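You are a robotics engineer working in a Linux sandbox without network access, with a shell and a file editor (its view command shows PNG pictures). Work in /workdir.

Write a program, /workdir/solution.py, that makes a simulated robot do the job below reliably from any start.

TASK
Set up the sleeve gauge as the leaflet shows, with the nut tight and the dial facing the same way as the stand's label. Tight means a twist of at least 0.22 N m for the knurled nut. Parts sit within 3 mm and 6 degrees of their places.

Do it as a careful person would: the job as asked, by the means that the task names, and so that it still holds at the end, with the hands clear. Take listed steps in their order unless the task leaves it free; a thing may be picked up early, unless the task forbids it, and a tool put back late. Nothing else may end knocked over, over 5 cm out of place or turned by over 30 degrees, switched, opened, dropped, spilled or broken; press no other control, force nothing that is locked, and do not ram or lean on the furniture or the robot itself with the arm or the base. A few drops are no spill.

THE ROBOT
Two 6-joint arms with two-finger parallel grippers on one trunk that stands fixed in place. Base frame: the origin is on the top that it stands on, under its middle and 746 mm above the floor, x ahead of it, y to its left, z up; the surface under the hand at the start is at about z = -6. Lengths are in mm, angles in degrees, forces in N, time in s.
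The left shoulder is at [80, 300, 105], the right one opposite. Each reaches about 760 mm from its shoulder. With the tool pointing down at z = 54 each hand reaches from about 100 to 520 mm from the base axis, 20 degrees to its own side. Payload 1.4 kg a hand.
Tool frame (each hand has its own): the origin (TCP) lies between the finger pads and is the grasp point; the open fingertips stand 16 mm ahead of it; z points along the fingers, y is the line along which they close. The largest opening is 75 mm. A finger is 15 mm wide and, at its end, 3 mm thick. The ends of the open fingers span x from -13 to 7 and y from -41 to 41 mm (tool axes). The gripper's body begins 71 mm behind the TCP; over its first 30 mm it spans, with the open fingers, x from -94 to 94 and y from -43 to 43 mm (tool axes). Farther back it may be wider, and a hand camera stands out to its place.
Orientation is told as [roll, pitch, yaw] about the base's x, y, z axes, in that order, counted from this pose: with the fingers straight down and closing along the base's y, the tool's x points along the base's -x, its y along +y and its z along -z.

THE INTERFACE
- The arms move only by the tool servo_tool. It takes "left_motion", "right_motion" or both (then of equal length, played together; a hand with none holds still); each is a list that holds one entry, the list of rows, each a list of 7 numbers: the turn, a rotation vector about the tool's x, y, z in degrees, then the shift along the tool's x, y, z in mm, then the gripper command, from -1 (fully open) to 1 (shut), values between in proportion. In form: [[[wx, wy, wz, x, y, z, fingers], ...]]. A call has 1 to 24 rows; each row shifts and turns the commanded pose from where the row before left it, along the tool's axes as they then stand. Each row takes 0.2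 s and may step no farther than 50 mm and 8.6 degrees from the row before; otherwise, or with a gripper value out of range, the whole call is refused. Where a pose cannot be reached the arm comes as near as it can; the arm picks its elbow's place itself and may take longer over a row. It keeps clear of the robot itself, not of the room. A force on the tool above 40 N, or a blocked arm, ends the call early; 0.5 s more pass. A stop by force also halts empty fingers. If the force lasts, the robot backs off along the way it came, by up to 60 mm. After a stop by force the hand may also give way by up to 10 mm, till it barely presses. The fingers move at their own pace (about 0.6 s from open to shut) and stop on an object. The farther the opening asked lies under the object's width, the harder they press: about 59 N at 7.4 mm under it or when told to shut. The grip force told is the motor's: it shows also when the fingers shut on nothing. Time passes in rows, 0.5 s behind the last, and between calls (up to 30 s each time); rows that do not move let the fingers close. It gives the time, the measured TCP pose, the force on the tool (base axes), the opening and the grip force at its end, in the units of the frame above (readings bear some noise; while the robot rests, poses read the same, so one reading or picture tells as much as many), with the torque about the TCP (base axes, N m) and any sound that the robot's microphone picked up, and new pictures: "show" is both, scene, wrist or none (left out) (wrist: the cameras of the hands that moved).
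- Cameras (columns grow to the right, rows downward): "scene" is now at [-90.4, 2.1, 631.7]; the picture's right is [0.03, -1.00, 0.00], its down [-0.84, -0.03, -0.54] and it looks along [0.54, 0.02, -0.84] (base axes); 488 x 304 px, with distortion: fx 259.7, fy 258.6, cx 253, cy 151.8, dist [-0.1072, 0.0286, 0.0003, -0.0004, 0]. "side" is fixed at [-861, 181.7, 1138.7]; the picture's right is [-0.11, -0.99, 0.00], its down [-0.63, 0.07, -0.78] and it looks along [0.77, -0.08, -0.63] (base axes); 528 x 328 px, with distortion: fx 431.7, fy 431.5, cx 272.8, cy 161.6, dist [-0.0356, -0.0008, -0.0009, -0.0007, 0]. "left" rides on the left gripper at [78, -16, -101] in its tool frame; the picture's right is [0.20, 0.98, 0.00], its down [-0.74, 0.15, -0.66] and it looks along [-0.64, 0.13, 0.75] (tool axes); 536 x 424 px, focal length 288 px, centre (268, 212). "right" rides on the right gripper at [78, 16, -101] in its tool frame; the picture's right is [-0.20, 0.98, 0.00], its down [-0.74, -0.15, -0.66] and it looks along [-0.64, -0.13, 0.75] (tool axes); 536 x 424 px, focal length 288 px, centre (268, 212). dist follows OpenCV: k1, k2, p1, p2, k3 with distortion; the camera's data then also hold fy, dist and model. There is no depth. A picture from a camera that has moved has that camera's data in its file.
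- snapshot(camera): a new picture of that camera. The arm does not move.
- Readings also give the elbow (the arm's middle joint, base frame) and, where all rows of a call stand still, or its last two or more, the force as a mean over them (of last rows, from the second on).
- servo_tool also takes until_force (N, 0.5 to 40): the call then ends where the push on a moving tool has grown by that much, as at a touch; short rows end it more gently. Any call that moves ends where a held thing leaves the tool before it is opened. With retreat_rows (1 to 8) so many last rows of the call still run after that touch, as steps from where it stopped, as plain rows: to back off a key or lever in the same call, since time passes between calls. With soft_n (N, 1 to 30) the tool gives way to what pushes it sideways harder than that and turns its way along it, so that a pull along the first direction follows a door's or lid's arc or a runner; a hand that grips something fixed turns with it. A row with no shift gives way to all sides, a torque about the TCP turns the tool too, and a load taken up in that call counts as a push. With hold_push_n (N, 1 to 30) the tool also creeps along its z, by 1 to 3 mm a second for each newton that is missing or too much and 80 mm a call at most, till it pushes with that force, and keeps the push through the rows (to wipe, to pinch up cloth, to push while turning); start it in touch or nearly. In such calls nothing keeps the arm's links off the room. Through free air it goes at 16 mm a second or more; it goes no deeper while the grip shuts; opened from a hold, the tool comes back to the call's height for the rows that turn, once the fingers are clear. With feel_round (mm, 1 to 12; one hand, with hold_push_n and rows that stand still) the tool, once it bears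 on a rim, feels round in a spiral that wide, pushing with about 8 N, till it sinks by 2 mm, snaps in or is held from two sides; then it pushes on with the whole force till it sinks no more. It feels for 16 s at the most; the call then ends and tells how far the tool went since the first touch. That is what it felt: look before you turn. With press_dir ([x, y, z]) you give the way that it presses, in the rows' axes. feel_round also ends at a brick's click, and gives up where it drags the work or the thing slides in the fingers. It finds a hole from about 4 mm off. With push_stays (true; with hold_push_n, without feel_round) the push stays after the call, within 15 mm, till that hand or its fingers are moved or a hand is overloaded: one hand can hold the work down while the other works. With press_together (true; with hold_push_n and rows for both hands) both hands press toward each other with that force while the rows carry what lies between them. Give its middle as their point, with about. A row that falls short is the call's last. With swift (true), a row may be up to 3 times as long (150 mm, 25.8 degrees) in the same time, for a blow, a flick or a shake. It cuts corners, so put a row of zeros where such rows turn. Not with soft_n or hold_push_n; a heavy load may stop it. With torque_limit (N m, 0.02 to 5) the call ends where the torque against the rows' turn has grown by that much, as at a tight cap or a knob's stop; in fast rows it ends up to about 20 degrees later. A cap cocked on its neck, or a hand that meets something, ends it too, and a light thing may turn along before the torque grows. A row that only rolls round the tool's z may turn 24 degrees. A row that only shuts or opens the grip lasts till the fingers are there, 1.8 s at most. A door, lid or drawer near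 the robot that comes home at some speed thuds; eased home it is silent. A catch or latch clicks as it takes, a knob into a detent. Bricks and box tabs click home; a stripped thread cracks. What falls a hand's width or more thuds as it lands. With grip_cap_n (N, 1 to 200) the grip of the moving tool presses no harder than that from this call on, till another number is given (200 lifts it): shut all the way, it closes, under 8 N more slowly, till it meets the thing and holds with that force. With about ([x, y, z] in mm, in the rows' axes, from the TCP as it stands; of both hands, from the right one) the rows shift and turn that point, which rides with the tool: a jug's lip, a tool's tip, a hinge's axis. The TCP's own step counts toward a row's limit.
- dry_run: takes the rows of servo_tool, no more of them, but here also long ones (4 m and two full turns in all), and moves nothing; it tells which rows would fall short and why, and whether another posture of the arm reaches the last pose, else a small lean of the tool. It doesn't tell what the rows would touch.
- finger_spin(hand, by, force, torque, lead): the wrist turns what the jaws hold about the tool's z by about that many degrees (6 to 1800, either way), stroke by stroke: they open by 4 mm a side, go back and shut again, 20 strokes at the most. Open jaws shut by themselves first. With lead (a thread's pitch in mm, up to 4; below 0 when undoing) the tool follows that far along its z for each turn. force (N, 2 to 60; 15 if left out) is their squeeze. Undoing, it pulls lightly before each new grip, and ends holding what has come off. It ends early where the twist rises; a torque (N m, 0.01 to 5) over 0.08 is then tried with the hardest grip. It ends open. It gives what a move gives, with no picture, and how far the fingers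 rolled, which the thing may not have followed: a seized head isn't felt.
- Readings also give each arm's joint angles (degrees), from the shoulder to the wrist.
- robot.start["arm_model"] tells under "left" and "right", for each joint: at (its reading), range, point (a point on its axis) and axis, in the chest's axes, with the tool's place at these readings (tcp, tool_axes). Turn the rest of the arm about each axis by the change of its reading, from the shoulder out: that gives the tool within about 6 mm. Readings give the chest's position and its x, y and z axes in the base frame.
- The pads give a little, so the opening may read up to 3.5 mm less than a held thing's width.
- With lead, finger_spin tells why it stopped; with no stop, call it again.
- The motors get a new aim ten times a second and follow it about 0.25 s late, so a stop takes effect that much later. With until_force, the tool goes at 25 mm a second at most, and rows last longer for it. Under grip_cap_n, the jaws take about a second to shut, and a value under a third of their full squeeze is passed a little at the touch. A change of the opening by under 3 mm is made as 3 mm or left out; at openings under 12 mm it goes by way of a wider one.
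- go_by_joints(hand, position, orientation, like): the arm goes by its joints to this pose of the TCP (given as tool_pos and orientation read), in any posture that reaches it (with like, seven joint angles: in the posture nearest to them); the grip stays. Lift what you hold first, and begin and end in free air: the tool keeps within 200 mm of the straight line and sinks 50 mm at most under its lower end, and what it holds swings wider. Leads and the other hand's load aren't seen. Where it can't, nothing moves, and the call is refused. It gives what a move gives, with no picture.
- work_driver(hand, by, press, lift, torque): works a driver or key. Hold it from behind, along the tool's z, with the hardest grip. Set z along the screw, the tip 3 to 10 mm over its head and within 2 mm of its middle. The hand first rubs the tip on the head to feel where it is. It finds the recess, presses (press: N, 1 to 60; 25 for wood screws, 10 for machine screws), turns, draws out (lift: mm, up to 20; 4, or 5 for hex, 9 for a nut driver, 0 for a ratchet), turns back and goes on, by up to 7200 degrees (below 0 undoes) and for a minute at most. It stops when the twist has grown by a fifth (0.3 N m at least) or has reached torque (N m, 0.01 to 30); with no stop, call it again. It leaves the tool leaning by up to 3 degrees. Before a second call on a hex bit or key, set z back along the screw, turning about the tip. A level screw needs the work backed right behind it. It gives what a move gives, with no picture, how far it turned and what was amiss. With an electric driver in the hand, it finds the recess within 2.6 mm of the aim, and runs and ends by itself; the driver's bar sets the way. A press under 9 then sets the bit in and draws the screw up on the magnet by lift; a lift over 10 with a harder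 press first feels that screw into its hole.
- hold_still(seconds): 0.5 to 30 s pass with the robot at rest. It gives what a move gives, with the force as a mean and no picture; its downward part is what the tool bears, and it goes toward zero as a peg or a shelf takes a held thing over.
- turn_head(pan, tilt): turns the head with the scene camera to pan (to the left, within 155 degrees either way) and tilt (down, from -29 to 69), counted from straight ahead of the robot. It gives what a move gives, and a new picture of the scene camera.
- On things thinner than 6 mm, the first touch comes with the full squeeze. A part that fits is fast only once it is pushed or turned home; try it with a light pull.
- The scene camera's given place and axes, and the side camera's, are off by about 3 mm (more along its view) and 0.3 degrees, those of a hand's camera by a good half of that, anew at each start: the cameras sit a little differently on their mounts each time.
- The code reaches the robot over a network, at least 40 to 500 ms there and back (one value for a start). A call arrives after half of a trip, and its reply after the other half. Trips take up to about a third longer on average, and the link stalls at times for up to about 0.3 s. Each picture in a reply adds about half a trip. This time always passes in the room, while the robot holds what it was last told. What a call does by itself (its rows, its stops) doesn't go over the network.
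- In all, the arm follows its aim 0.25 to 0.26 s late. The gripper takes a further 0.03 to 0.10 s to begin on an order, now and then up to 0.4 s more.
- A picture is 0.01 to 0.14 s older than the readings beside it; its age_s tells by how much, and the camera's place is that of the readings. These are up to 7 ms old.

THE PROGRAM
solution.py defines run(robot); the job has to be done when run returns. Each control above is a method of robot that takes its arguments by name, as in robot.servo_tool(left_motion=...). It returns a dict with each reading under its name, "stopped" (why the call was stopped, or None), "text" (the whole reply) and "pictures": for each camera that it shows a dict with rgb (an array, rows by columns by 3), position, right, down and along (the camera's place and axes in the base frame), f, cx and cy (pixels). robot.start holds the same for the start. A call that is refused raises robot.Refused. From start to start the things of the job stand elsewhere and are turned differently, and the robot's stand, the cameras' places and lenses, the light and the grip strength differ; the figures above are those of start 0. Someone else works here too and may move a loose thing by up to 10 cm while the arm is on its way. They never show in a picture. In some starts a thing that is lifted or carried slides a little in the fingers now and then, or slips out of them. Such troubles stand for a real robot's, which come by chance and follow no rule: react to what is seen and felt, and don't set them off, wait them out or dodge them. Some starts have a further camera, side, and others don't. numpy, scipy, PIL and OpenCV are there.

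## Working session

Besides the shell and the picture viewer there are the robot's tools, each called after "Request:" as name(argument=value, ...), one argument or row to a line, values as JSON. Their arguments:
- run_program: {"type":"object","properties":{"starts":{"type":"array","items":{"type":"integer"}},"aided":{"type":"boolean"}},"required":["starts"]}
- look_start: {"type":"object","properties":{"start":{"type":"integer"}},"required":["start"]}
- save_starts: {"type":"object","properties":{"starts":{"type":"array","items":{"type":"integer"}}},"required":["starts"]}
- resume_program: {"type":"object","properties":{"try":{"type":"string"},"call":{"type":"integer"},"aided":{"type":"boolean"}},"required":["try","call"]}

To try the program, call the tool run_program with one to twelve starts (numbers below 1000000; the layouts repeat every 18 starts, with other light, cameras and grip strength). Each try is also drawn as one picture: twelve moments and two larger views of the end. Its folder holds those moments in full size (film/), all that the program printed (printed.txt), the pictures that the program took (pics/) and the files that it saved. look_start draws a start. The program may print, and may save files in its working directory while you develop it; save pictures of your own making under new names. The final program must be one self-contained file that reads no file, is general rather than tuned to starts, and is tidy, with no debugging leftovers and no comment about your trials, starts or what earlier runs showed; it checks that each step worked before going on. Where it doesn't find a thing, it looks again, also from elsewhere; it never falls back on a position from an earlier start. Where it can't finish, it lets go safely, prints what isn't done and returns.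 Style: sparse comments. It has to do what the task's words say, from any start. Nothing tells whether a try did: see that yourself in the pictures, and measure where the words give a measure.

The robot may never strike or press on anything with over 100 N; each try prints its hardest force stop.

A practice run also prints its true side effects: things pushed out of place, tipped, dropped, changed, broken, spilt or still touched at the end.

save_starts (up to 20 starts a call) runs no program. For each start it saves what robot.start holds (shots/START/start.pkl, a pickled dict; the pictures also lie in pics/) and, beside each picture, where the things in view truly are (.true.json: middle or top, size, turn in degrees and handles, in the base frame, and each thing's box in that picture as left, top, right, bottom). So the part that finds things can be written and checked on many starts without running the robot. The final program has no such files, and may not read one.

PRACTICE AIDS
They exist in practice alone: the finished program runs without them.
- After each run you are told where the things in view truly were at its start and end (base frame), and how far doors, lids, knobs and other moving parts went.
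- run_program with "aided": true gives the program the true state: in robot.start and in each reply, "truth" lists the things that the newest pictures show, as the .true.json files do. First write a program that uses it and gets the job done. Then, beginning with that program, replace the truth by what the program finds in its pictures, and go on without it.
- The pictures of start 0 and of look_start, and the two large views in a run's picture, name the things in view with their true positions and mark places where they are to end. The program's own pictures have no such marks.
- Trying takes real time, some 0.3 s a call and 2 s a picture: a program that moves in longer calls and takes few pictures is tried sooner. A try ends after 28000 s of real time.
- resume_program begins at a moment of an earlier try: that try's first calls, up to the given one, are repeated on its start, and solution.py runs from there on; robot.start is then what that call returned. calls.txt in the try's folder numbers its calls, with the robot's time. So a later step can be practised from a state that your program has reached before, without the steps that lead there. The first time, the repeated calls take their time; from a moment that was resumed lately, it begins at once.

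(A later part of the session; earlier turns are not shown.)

```bash
cd /workdir && wc -l src/*.py && cat dev/b
```

```text
  136 src/a_geom.py
  111 src/b_shape.py
  180 src/c_parts.py
  187 src/d_vision.py
  149 src/e_rig.py
  161 src/f_arm.py
  125 src/g_room.py
  346 src/h_scene.py
  211 src/i_job.py
  191 src/j_job.py
 1797 total
cat /workdir/src/*.py /workdir/dev/x_log.py ${1:+/workdir/dev/$1.py} > /workdir/solution.py
```

```bash
cd /workdir && cat src/a_geom.py src/b_shape.py src/c_parts.py src/d_vision.py
```

```text
"""Sets up the sleeve gauge: vee block, sleeve, spacer, arm, washer, nut, dial.

Parts are found and measured by fitting edge models to the hand cameras' pictures, and the same
sightings calibrate the arms. World frame: the base's, with z = 0 on the table. Units: mm, degrees.
"""
import contextlib
import functools
import itertools
import re

import cv2
import numpy as np
from scipy import ndimage
from scipy.linalg import block_diag
from scipy.spatial import ConvexHull
from scipy.spatial.transform import Rotation

X, Y, Z = np.eye(3)
DOWN = np.diag([-1.0, 1.0, -1.0])
norm = np.linalg.norm


class Setback(Exception):
    """A step went wrong and may be tried again."""


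# ---------------------------------------------------------------- geometry

def unit(v):
    v = np.asarray(v, float)
    return v / (norm(v, axis=-1, keepdims=True) + 1e-12)


def turn(degrees):
    return cv2.Rodrigues(np.radians(np.asarray(degrees, float)))[0]


def turn_of(R):
    return np.degrees(cv2.Rodrigues(np.ascontiguousarray(R[:3, :3]))[0].ravel())


def pose(R=np.eye(3), p=(0, 0, 0)):
    T = np.zeros(np.broadcast_shapes(np.shape(R)[:-2], np.shape(p)[:-1]) + (4, 4))
    T[..., :3, :3], T[..., :3, 3], T[..., 3, 3] = R, p, 1
    return T


def shift(x, y, z):
    return pose(p=(x, y, z))


def up(height):
    return pose(p=np.multiply.outer(height, Z))


def spin(axis, degrees):
    a, K = np.radians(degrees)[..., None, None], np.cross(np.eye(3), axis)
    return pose(np.eye(3) + np.sin(a) * K + (1 - np.cos(a)) * (K @ K))


def flat(p, yaw):
    return pose(p=p) @ spin(Z, yaw)


def inv(T):
    return np.linalg.inv(T)


def apply(T, points):
    return np.asarray(points, float) @ T[..., :3, :3].swapaxes(-1, -2) + (
        T[:3, 3] if T.ndim == 2 else T[..., None, :3, 3])


def heading(v):
    return np.degrees(np.arctan2(v[..., 1], v[..., 0]))


def angle(a, b):
    return np.degrees(np.arccos(np.clip((unit(a) * unit(b)).sum(-1), -1, 1)))


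def nudge(T, d):
    """T turned about its own origin by d[:3] and shifted by d[3:], both in outer axes."""
    return pose(turn(d[:3]) @ T[:3, :3], T[:3, 3] + d[3:])


def gap(A, B):
    """The nudge that takes A to B."""
    return np.r_[turn_of(B[:3, :3] @ A[:3, :3].T), B[:3, 3] - A[:3, 3]]


def filled(corners, step):
    """The corners of a path with points between them."""
    return np.vstack([np.linspace(a, b, int(abs(a - b).max() / step) + 2) for a, b in zip(corners, corners[1:])])


def every(degrees):
    return np.arange(0, 360, degrees)


# -------------------------------------------------------------- kinematics

LINKS = np.array([[0, 0, 0], [20, 0, 0], [0, 0, 264], [245, 0, 60], [0, 0, -74], [0, 0, 0]], float)
AXES = np.array([Z, Y, Y, Y, X, Z])
FLANGE = pose(DOWN, (-44, 0, -166.3))
ZERO = np.array([0, 0, 90, 90, 90, 0.0])
REAL_JOINTS = [0, 1, 3, 4, 5, 6]


def chain(base, q):
    """Frames of the six joints and of the tool."""
    frames = [base]
    for link, axis, value in zip(LINKS, AXES, np.moveaxis(np.asarray(q, float), -1, 0)):
        T = spin(axis, value)
        T[..., :3, 3] = link
        frames.append(frames[-1] @ T)
    return frames[1:] + [frames[-1] @ FLANGE]


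def joints_for(base, T):
    """Joint angles, elbow up, for tool poses; NaN where they are too far."""
    W = inv(base) @ T @ inv(FLANGE)
    w = W[..., :3, 3]
    q1 = heading(w)
    R = spin(Z, -q1) @ W
    pitch = np.arctan2(R[..., 0, 2], R[..., 2, 2])
    q5 = -np.arcsin(np.clip(R[..., 1, 2], -1, 1))
    q6 = np.arctan2(R[..., 1, 0], R[..., 1, 1])
    upper, fore, wrist = norm(LINKS[2:5], axis=1)
    x = np.hypot(w[..., 0], w[..., 1]) - LINKS[1, 0] + wrist * np.sin(pitch)
    z = w[..., 2] + wrist * np.cos(pitch)
    c = (x * x + z * z - upper ** 2 - fore ** 2) / (2 * upper * fore)
    bend = np.arccos(np.where(abs(c) < 1, c, np.nan))
    q2 = np.arctan2(x, z) - np.arctan2(fore * np.sin(bend), upper + fore * c)
    q3 = bend - np.arctan2(LINKS[3, 0], LINKS[3, 2])
    return np.stack([q1, *np.degrees([q2, q3, pitch - q2 - q3, q5, q6])], -1)


# ------------------------------------------------------------ part models

class Shape:
    """Sampled edges and the convex solids that can hide them. An edge holds its point, its tangent,
    the normals of the faces to its right and left, its weights as a crease and as an outline, and
    the two faces' tones (-1 black, 1 white, 0 unknown)."""

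    def __init__(self, edges, solids):
        self.edges, self.solids = np.array(edges, float).reshape(-1, 16), solids
        self.corners = np.vstack(solids) if solids else np.zeros((0, 3))

    def planes(self):
        return [np.unique(ConvexHull(s).equations.round(5), axis=0) for s in self.solids]

    def __add__(self, other):
        return Shape(np.vstack([self.edges, other.edges]), self.solids + other.solids)

    def moved(self, T):
        e = self.edges.copy()
        e[:, :12] = (e[:, :12].reshape(-1, 3) @ T[:3, :3].T).reshape(-1, 12)
        e[:, :3] += T[:3, 3]
        return Shape(e, [apply(T, s) for s in self.solids])

    def stressed(self):
        return Shape(self.edges * np.r_[np.ones(12), 2, 2, 1, 1], self.solids)

    def holds(self, points):
        return np.any([(points @ p[:, :3].T + p[:, 3]).max(1) < -0.5 for p in self.planes], 0)

    def hides(self, points, eye, grow=-0.3):
        hidden = np.zeros(len(points), bool)
        for planes in self.planes:
            outside = points @ planes[:, :3].T + planes[:, 3] - grow
            rate = (eye - points) @ planes[:, :3].T
            at = -outside / np.where(abs(rate) < 1e-9, 1e-9, rate)
            enter = np.where(rate < 0, at, 0).max(1, initial=0)
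            leave = np.where(rate >= 0, at, 1).min(1, initial=1)
            hidden |= enter < leave
        return hidden

    def visible(self, eye):
        """Points, tangents, weights and expected contrasts of the edges seen from eye."""
        e = self.edges
        ray = eye - e[:, :3]
        a, b = (ray * e[:, 6:9]).sum(1) > 0, (ray * e[:, 9:12]).sum(1) > 0
        weight = np.where(a ^ b, e[:, 13], e[:, 12] * (a & b))
        keep = np.flatnonzero(weight > 0)
        keep = keep[~self.hides(e[keep, :3], eye)]
        return e[keep, :3], e[keep, 3:6], weight[keep], (a * e[:, 14] - b * e[:, 15])[keep]


def edge(p, q, right, left, crease=0.6, tone=0):
    p, q = np.asarray(p, float), np.asarray(q, float)
    n = max(1, round(norm(q - p) / 1.5))
    rest = np.r_[unit(q - p), right, left, crease, 1, tone, tone]
    return list(np.c_[p + np.outer((np.arange(n) + 0.5) / n, q - p), np.tile(rest, (n, 1))])


def circle(radius, count, z=0.0):
    a = np.arange(count) * 2 * np.pi / count
    return np.c_[radius * np.cos(a), radius * np.sin(a), np.full(count, z)]


def lathe(*profile, tones=0):
    """A turned part from its (radius, height) profile: up the outside, then down the bore."""
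    P = np.array(profile, float)
    step = np.roll(P, -1, 0) - P
    normals, tones = unit(np.c_[step[:, 1], -step[:, 0]]), np.broadcast_to(tones, len(P))
    edges, solids = [], []
    for k in np.flatnonzero(P[:, 0]):
        (r, z), (dr, dz), before, n = P[k], step[k], normals[k - 1], normals[k]
        for u in circle(1, max(12, round(r * 4.2))):
            edges.append(np.r_[u * r + Z * z, -u[1], u[0], 0, u * before[0] + Z * before[1],
                               u * n[0] + Z * n[1], 0.6, 1, tones[k - 1], tones[k]])
        if dz > 0:
            solids.append(np.vstack([circle(r, 20, z), circle(r + dr, 20, z + dz)]))
        if dz > 1.4:
            ring = circle(1, 96)
            for i in range(0, 96, 2):
                edges += edge(ring[i] * r + Z * z, ring[i] * (r + dr) + Z * (z + dz),
                              ring[i + 1] * n[0] + Z * n[1], ring[i - 1] * n[0] + Z * n[1], 0, tones[k])
    return Shape(edges, solids)


def tube(bore, radius, z0, z1, tones=0):
    return lathe((bore, z0), (radius, z0), (radius, z1), (bore, z1), tones=tones)


def hole(x, radius, z0, z1):
    edges = tube(radius, radius + 1, z0, z1).edges
    return Shape(edges[norm(edges[:, :2], axis=1) < radius + 0.5], []).moved(shift(x, 0, 0))


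def prism(outline, z0, z1, pieces=None):
    """An anticlockwise outline drawn up from z0 to z1; pieces lists its convex parts."""
    P = np.c_[np.array(outline, float)[:, :2], np.zeros(len(outline))]
    Q = np.roll(P, -1, 0)
    normals = unit(np.cross(Q - P, Z))
    edges = []
    for p, q, n, before in zip(P, Q, normals, np.roll(normals, 1, 0)):
        edges += edge(p + Z * z0, q + Z * z0, -Z, n) + edge(p + Z * z1, q + Z * z1, n, Z)
        edges += edge(p + Z * z0, p + Z * z1, n, before, 0.6 * (n @ before < 0.85))
    pieces = pieces or [list(range(len(P)))]
    return Shape(edges, [np.vstack([P[i] + Z * z0, P[i] + Z * z1]) for i in pieces])


def box(x, y, length, width, z0, z1):
    return prism(np.array([[-1, -1], [1, -1], [1, 1], [-1, 1]]) * [length / 2, width / 2] + [x, y], z0, z1)


def stand_shape():
    """Origin on the plate's top, x toward the pin, the label toward -y."""
    shape = box(0, 0, 209.6, 119.5, -20.3, -1.6)
    shape.edges[:, 12] = 0.15
    for x, y in itertools.product((-93, 93), (-48, 48)):
        shape += prism(circle(5.4, 6), 0, 4).moved(flat((x, y, 0), 30))
    for yaw, (at, half) in zip(every(90), [(22.6, 8), (28.6, 15)] * 2):
        stop = prism([(at, 0), (at + 7.8, 0), (at + 7.8, 6), (at + 1.8, 6), (at, 2.5)], -half, half)
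        shape += stop.moved(flat((-50, 0, 0), yaw) @ spin(X, 90))
    shape += lathe((0, 0), (9.9, 0), (9.9, 64.2), (8.2, 66.7), (5.6, 66.7), (5.6, 80.5), (5, 82.2),
                   (0, 82.2)).moved(shift(25, 0, 0))
    return shape + lathe((0, 0), (4.85, 0), (4.85, 67.7), (2.8, 71), (0, 71)).moved(shift(75, 0, 0))


def vee_shape():
    outline = [(-22, -15), (0, -15), (22, -15), (22, 15), (13.9, 15), (0, 1), (-13.9, 15), (-22, 15)]
    return prism(outline, -27.9, 27.9, [[0, 1, 5, 6, 7], [1, 2, 3, 4, 5]]).moved(spin(X, 90))


def sleeve_shape():
    shape = lathe((7.4, -39.9), (10.9, -39.9), (11.57, -39.1), (11.57, 39.1), (10.9, 39.9), (7.4, 39.9),
                  tones=(0, 0, -1, 0, 0, 0))
    shape.edges[abs(shape.edges[:, 2]) < 39.5, 12] = 0
    return shape


def arm_shape():
    ring = circle(17.85, 40)
    shape = prism(np.r_[np.roll(ring, 10, 0)[:21] + X * 50, ring[10:31] - X * 75], -5.8, 5.8)
    return shape + (hole(0, 10.5, -5.8, 5.8) + hole(50, 5.3, -5.8, 5.8) + hole(-75, 4.6, -5.8, 5.8)).stressed()


def dial_shape():
    """The face looks along z and the stem points along -y."""
    case = lathe((0, -9), (25, -9), (26.7, -6.9), (26.7, 8.3), (24.6, 9), (1.5, 9), (0, 9),
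                 tones=(-1, -1, -1, -1, 1, -1, 0))
    stem = lathe((0, 26), (7.9, 26), (7.9, 33), (3.6, 33), (3.6, 48), (1.4, 49.3), (1.4, 54.5), (0, 54.5))
    cap = lathe((0, 27), (2.3, 27), (2.3, 35.3), (0, 35.3))
    return case + (stem.moved(spin(X, 90)) + cap.moved(spin(X, -90))).stressed()


def leaflet_shape():
    """A board that leans back along y; its solids are steps under it."""
    corners = np.array([[-210, -96, 2], [210, -96, 2], [210, 66, 264], [-210, 66, 264]], float)
    face = unit(np.cross(X, corners[2] - corners[1]))
    edges = sum((edge(p, q, -face, face) for p, q in zip(corners, np.roll(corners, -1, 0))), [])
    steps = np.linspace(corners[1], corners[2], 13)
    return Shape(edges, [box(0, (a[1] + 97) / 2, 420, 97 - a[1], a[2], b[2]).solids[0]
                         for a, b in zip(steps, steps[1:])])


STAND, LEAFLET = stand_shape(), leaflet_shape()
HOLDER = (box(-35, 0, 70, 70, 0, 29.8) + box(35, 0, 70, 69.3, 0, 10.5) + hole(-35, 4.4, 0, 29.8)
          + lathe((0, 10.5), (10, 10.5), (10, 22), (4.5, 22), (4.5, 26), (0, 26)).moved(shift(40, 0, 0)))
REST = box(0, 0, 50, 60, 0, 9) + box(0, 0, 24, 60, 9, 21.5)
PLATE = 22
FINGERTIP = np.array([[7, 0, 16], [-4, 0, 16], [-14, 0, 9], [-31, 0, -12]], float)
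PAD = np.array([-0.5, 0, 9])


def grips(across, down, width, depth, middle=(0, 0, 0), cost=0.0, leans=range(-48, 49, 6)):
    """Grasps that close along one direction and reach to a depth past the middle along another."""
    found = []
    for side, lean in itertools.product((1, -1), leans):
        R = turn(across * lean) @ np.c_[np.cross(across * side, down), across * side, down]
        lowest = ((FINGERTIP[:3] - PAD) @ R.T @ down).max()
        found.append((pose(R, middle + down * (depth - lowest) - R @ PAD), width, cost))
    return found


def upended(*turns):
    return np.array([pose(turn(t)) for t in ((0, 0, 0), *turns)])


class Thing:
    """Something on the table; T is its pose once it is known."""

    def __init__(self, name, shape, colour, alike=upended(), rests=upended()):
        self.name, self.shape, self.colour, self.alike = name, shape, colour, alike
        self.rests = [up(-apply(R, shape.corners)[:, 2].min()) @ R for R in rests]
        self.radius = norm(shape.corners, axis=1).max()
        self.inside = 0.8 * shape.edges[::len(shape.edges) // 60, :3] + 0.2 * shape.edges[:, :3].mean(0)
        self.mark, self.level = Landmark(None), True

    def headings(self, rest):
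        """The headings that tell apart for this way of lying."""
        same = ((rest @ self.alike @ inv(rest))[:, 2, 2] > 0.999).sum()
        return np.arange(0, 360 / same, 5 if self.radius > 60 else 10)

    @property
    def T(self):
        return self.mark.T

    @T.setter
    def T(self, T):
        self.mark = Landmark(T)


class Part(Thing):
    """A part of the gauge: it goes in by `entry` to its seat, and is let go `drop` above it."""

    def __init__(self, name, shape, colour, alike, rests, grasps, seat, entry, drop=0.0):
        super().__init__(name, shape, colour, alike, rests)
        self.grasps, self.widths, self.costs = map(np.array, zip(*grasps))
        self.seat, self.entry, self.drop = seat, entry, drop
        self.round, self.origins = len(alike) > 4, []


def catalogue():
    """The parts in the leaflet's order."""
    round_ = spin(Z, every(10))
    reversible = np.r_[round_, round_ @ spin(X, 180)]
    sideways = [X * 90, X * -90, Y * 90, Y * -90]
    vee = Part('vee block', vee_shape(), 'steel', upended(Z * 180), upended(X * 90, Y * 90, X * 180),
               grips(X, -Z, 44, 4) + grips(X, -Z, 44, 7, cost=2, leans=every(15))
               + grips(Y, -Z, 56, 13, cost=3, leans=every(15)) + grips(Y, -Z, 56, 7, X * 14, 4, every(15)),
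               shift(-50, 0, 15), 6)
    sleeve = Part('sleeve', sleeve_shape(), 'black', reversible, upended(X * 90)[::-1],
                  grips(X, Y, 24, 3.2, leans=range(-66, 67, 6)), shift(-50, 0, 33) @ spin(X, 90), 6, 3)
    spacer = Part('spacer', tube(10.5, 16.3, -27.1, 26.9), 'brass', reversible, upended(sideways[0]),
                  grips(X, -Z, 34, -3) + grips(X, -Z, 34, -3, cost=1, leans=(-60, -54, 54, 60)),
                  shift(25, 0, 27.5), 82)
    arm = Part('gauge arm', arm_shape(), 'red', upended(X * 180), upended(),
               sum((grips(Y, -Z, 36, 3, X * x, cost) for x, cost in ((5, 0), (-15, 0.5), (25, 1.5), (-40, 3))), []),
               shift(25, 0, 61), 27)
    washer = Part('washer', tube(6.6, 15.5, -2.6, 2.2), 'steel', reversible, upended(),
                  grips(X, -Z, 32, 4) + grips(X, -Z, 32, 1.8, cost=1), shift(25, 0, 70), 15, 2)
    nut = Part('nut', lathe((6.25, -9), (11, -9), (11, -4.8), (17.65, -4.8), (17.65, 8.5), (6.25, 8.5)), 'black', round_,
               upended(X * 180, X * 90), grips(X, -Z, 36, 4) + grips(X, Y, 36, 6, cost=2) + grips(X, Z, 36, 6, cost=2), shift(25, 0, 82), 9)
    rim = sum((grips(turn(Z * a) @ X, down, 54, 6, cost=abs(a) / 12, leans=range(-42, 43, 6))
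               for a in (0, -35, 35) for down in (Z, -Z)), [])
    dial = Part('dial', dial_shape(), 'dial', upended(), upended(Y * 180),
                rim + grips(Z, -Y, 18, 0, leans=range(-45, 46, 9)), shift(-50, 0, 100) @ spin(X, 90), 22)
    sleeve.rests.insert(0, up(29) @ spin(X, 90))
    washer.rests.insert(0, up(25))
    return [vee, sleeve, spacer, arm, washer, nut, dial]


# ------------------------------------------------------------ robot models

def mirrored(points, opening):
    points = np.array(points, float)
    points[:, 1] += opening / 2
    other = points.copy()
    other[:, 1] *= -1
    return [points, other]


def finger_outline():
    """What a hand camera sees of its open fingers."""
    a, b = mirrored([(-48.7, 2.2, -33.2), (-31.3, 1.2, -12.2), (-13, 0.3, 8.8), (-4.1, 0, 15.8), (6.1, 0, 15.8),
                     (6.1, 2.8, 15.8), (6.4, 5.05, 2.2), (6.4, 7.45, -11.2), (6.4, 15.4, -30.2)], 75)
    return Shape(sum((edge(p, q, -Z, Z, 0, -1) for line in (a, b[::-1]) for p, q in zip(line, line[1:])), []), [])


def hand_solids(opening):
    tip = [(7, 0, 16), (7, 2.8, 16), (-4, 0, 16), (-4, 2.8, 16), (-13, 0, 9), (-13, 4, 9)]
    knee = [(7, 1, -11), (7, 7.5, -11), (-31, 1, -11), (-31, 7.5, -11)]
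    root = [(x, y, z) for x, z in ((7, -52), (-62, -52), (7, -70), (-90, -70)) for y in (3, 24)]
    return mirrored(tip + knee, opening) + mirrored(knee + root, opening) + box(-44, 0, 102, 90, -101, -61).solids


def hand_balls(opening, out):
    """Balls (x, y, z, radius) that fill the hand, the six at the fingertips first."""
    tips = [(5.5, 1.5, 14.5, 1.5), (-3, 1.5, 14.5, 1.5), (-12, 1.5, 8, 1.5)]
    finger = [(x, y, z, r) for xs, y, z, r in (((4, -7, -17), 2.5, 1, 3.5), ((3, -11, -25), 4, -11, 6),
                                               ((0, -18, -36), 8, -28, 10), ((-3, -25, -47), 12, -46, 14),
                                               ((-4, -28, -52, -80), 13, -68, 17)) for x in xs]
    body = [(x, y, -82, 26) for x in (-12, -44, -76) for y in (-26, 0, 26)]
    body += [(-44, 0, -120, 42), (-44, 0, -166, 50)]
    camera = [(78, -16 * out, -106, 29), (50, -10 * out, -118, 20), (20, 0, -120, 20)]
    return np.vstack(mirrored(tips, opening) + mirrored(finger, opening) + [body, camera])


FINGERS = finger_outline()
LINK_BALLS = {1: [(0, 0, z, 48) for z in range(44, 265, 44)],
              2: [(x, 0, 60, 48) for x in range(45, 246, 40)], 3: [(0, 0, -40, 50)]}
MAST = [tube(0, radius, 0, top).solids[0] + X * x for radius, top, x in ((58, 75, -40), (30, 230, -52), (30, 400, -85))]


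# ------------------------------------------------------------------ vision

def camera_pose(picture):
    axes = np.array([picture['right'], picture['down'], picture['along']], float).T
    u, _, vt = np.linalg.svd(axes)
    return pose(u @ vt, picture['position'])


def sample(image, uv):
    uv = np.asarray(uv, np.float32)
    grid = uv.reshape(-1, uv.shape[-2], 2)
    out = cv2.remap(image, grid, None, cv2.INTER_LINEAR, borderMode=cv2.BORDER_REPLICATE)
    return out.reshape(uv.shape[:-1] + image.shape[2:])


class View:
    """One picture, with its camera's pose and the pixels that the robot does not hide."""

    def __init__(self, picture):
        self.rgb = np.asarray(picture['rgb'], np.float32)
        self.T = camera_pose(picture)
        self.f = np.array([picture['f'], picture.get('fy', picture['f'])], float)
        self.centre = np.array([picture['cx'], picture['cy']], float) - 0.5
        self.dist = np.array(picture.get('dist', np.zeros(5)), float)
        r, g, b = np.moveaxis(16 * np.sqrt(self.rgb + 8), 2, 0)
        channels = [((r + 2 * g + b) / 4, 0.6), (1.3 * (r - g), 0.9), (1.3 * ((r + g) / 2 - b), 0.9)]
        tone = np.dstack([cv2.GaussianBlur(c, (0, 0), blur) for c, blur in channels])
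        self.du = cv2.Scharr(tone, -1, 1, 0, scale=1 / 32)
        self.dv = cv2.Scharr(tone, -1, 0, 1, scale=1 / 32)
        self.grain = float(np.median(np.sqrt((self.du ** 2 + self.dv ** 2).sum(2))))
        self.clear = np.zeros(self.rgb.shape[:2], np.uint8)
        self.clear[3:-3, 3:-3] = 1

    def response(self):
        """For eight directions, how strong an edge runs near each pixel, less the clutter round it."""
        uu, vv, uv = (cv2.GaussianBlur((a * b).sum(2), (0, 0), 0.7) for a, b in
                      ((self.du, self.du), (self.dv, self.dv), (self.du, self.dv)))
        maps = []
        for a in np.radians(every(45)):
            bias = (uu - vv) * float(np.cos(a)) + 2 * uv * float(np.sin(a))
            power = (np.sqrt(abs(uu + vv + bias) / 2) - 1.5 * np.sqrt(abs(uu + vv - bias) / 2) - 0.5).clip(0)
            maps.append(cv2.blur(cv2.dilate(power / (power + 2.5) * self.clear, np.ones((3, 3))), (3, 3)))
        clutter = cv2.blur(np.mean(maps, 0), (21, 21))
        return (100 * (maps - clutter) * self.clear).astype(np.int8).reshape(8, -1)

    def pixels(self, local):
        xy = local[..., :2] / np.maximum(local[..., 2:], 5)
        r2 = np.minimum((xy * xy).sum(-1, keepdims=True), 3)
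        return xy * (1 + self.dist[0] * r2 + self.dist[1] * r2 * r2) * self.f + self.centre

    def project(self, points):
        return self.pixels((points - self.T[:3, 3]) @ self.T[:3, :3])

    def ground(self, uv, z):
        """Where the rays through these pixels meet the level z."""
        xy = seen = (np.asarray(uv, float) - self.centre) / self.f
        for _ in range(6 * bool(self.dist.any())):
            r2 = (xy * xy).sum(-1, keepdims=True)
            xy = seen / (1 + self.dist[0] * r2 + self.dist[1] * r2 * r2)
        ray = xy @ self.T[:3, :2].T + self.T[:3, 2]
        return self.T[:3, 3] + ray * (z - self.T[2, 3]) / np.minimum(ray[..., 2:], -0.02)

    def shows(self, uv):
        u, v = np.moveaxis(np.rint(uv).astype(int), -1, 0)
        return self.clear[np.clip(v, 0, len(self.clear) - 1), np.clip(u, 0, self.clear.shape[1] - 1)] > 0

    def cover(self, solids, margin=4):
        """Marks convex solids, given in camera axes, as hiding what is behind them."""
        for solid in solids:
            if (solid[:, 2] > 10).sum() > 2:
                uv = np.clip(self.pixels(solid[solid[:, 2] > 10]), -3000, 3000)
                hull = cv2.convexHull(np.rint(uv).astype(np.int32))
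                cv2.fillConvexPoly(self.clear, hull, 0)
                cv2.polylines(self.clear, [hull], True, 0, 2 * margin)

    def trace(self, shape, T, others=(), spacing=2.5, masked=True):
        """The model's visible edges: points, pixels, normals in the picture, weights, contrasts."""
        eye = self.T[:3, 3]
        points, tangents, weight, contrast = shape.visible(apply(inv(T), eye))
        world = apply(T, points)
        uv = self.project(world)
        along = self.project(apply(T, points + 0.5 * tangents)) - uv
        normals = unit(np.c_[-along[:, 1], along[:, 0]])
        keep = self.shows(uv) if masked else np.ones(len(uv), bool)
        for other, at in others:
            keep[keep] = ~other.hides(apply(inv(at), world[keep]), apply(inv(at), eye), 0.7)
        keep = np.flatnonzero(keep)
        keep = keep[np.argsort(-weight[keep], kind='stable')]
        keep = keep[np.unique(np.floor(uv[keep] / spacing) @ [1, 4096], return_index=True)[1]]
        return points[keep], uv[keep], normals[keep], weight[keep], contrast[keep]

    def edges_near(self, uv, normals, contrast, reach):
        """Offsets and strengths (0 to 1) of the picture's edges along each normal."""
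        s = np.arange(-reach - 0.7, reach + 1, 0.7)
        line = uv[:, None] + normals[:, None] * s[:, None]
        side = np.c_[-normals[:, 1], normals[:, 0]][:, None]
        du, dv = (sum(sample(d, line + k * side) for k in (-1.2, 0, 1.2)) / 3 for d in (self.du, self.dv))
        nu, nv = normals.T[:, :, None, None]
        rise = du * nu + dv * nv
        across = norm(rise, axis=2) * (rise[..., 0] * contrast[:, None] >= 0)
        askew = norm(dv * nu - du * nv, axis=2)
        a, b, c = across[:, :-2], across[:, 1:-1], across[:, 2:]
        offset = s[1:-1] + 0.35 * (a - c) / np.minimum(a - 2 * b + c, -1e-6)
        power = np.maximum(b - 1.2 * askew[:, 1:-1] - 0.5 * self.grain, 0)
        strength = power / (power + 2.5 + self.grain) * ((b >= a) & (b > c) & self.shows(line[:, 1:-1]))
        strength *= (b / (ndimage.maximum_filter1d(b, 9, axis=1) + 1e-6)) ** 2
        best = np.argsort(-strength, 1)[:, :4]
        return np.take_along_axis(offset, best, 1).clip(-99, 99), np.take_along_axis(strength, best, 1)


def outline_match(views, shape, T, offsets):
    """How well the model's edges lie on the pictures' edges, for each shift of the pose T."""
    found, shown, whole = 0, 0, 1
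    for view in views:
        _, uv, normals, weight, _ = view.trace(shape, T, spacing=5, masked=False)
        moves = view.project(T[:3, 3] + offsets) - view.project(T[:3, 3])
        u, v = np.moveaxis(np.rint(uv + moves[:, None]).astype(int), 2, 0)
        pixel = np.ravel_multi_index((v, u), view.clear.shape, 'clip')
        found = found + view.response[np.rint(heading(normals) / 22.5).astype(int) % 8, pixel] @ weight / 100
        shown, whole = shown + view.clear.ravel()[pixel] @ weight, max(whole, weight.sum())
    return found / np.maximum(shown, 0.6 * whole)


def search(views, shape, poses, radius, step=3.0, count=3, level=True):
    """The best few of these poses, each shifted by up to radius."""
    line = np.arange(-(radius // step), radius // step + 1) * step
    offsets = np.array(list(itertools.product(line, line, [0] if level else line)))
    scores = np.array([outline_match(views, shape, T, offsets) for T in poses])
    found = []
    for i in np.argsort(-scores.max(1)):
        T = pose(p=offsets[scores[i].argmax()]) @ poses[i]
        if len(found) < count and all(norm(gap(T, other)) > 16 for _, other in found):
            found.append((scores[i].max(), T))
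    return found


class Fit:
    """A model pulled onto the edges in some views, from a first guess with the given spread."""

    def __init__(self, views, shape, guess, spread, others=(), reach=8):
        spread = np.asarray(spread, float)
        prior = np.diag(spread ** -2.0) if spread.ndim == 1 else np.linalg.inv(spread)
        self.T, self.size = guess, norm(shape.edges[:, :3], axis=1).max()
        self.score, self.count, self.information = 0.0, 0, np.zeros((6, 6))
        width = reach / 2
        while True:
            traces = [(view, *view.trace(shape, self.T, others)) for view in views]
            traces = [(*t, *t[0].edges_near(t[2], t[3], t[5], 2 * width + 1.5)) for t in traces if len(t[1]) > 3]
            if not traces:
                return
            for _ in range(4):
                pull = self.weigh(traces, width)
                step = np.linalg.solve(self.information + prior, pull - prior @ gap(guess, self.T))
                self.T = nudge(self.T, step)
            if width <= 0.8:
                break
            width = max(0.8, width * 0.55)
        self.weigh(traces, 1.0)

    def doubt(self, view):
        """Covariance of the pose; a model that is a hair off in size is far off in range."""
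        ray = np.r_[0, 0, 0, (self.T - view.T)[:3, 3] * 0.4 / self.size]
        return 2 * inv(self.information + np.eye(6) * 1e-4) + np.outer(ray, ray)

    def blend(self, view, expected, covariance):
        """The likeliest pose, given an expected one."""
        return nudge(expected, covariance @ np.linalg.solve(covariance + self.doubt(view), gap(expected, self.T)))

    def weigh(self, traces, width):
        self.information, pull, found, total, self.count = np.zeros((6, 6)), np.zeros(6), 0.0, 0.0, 0
        for view, points, uv, normals, weight, _, offsets, strengths in traces:
            world = apply(self.T, points)
            now = view.project(world)
            slope = np.stack([((view.project(world + 0.1 * a) - now) * normals).sum(1) * 10 for a in (X, Y, Z)], 1)
            jacobian = np.c_[np.radians(np.cross(world - self.T[:3, 3], slope)), slope]
            miss = offsets - ((now - uv) * normals).sum(1, keepdims=True)
            match = strengths * np.exp(-0.5 * (miss / width) ** 2)
            share = weight[:, None] * match / (match.sum(1, keepdims=True) + 0.25)
            self.information += jacobian.T @ (jacobian * share.sum(1, keepdims=True))
            pull += jacobian.T @ (share * miss).sum(1)
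            found, total = found + weight @ match.max(1), total + weight.sum()
            self.count += len(points)
        self.score = found / total
        return pull
```

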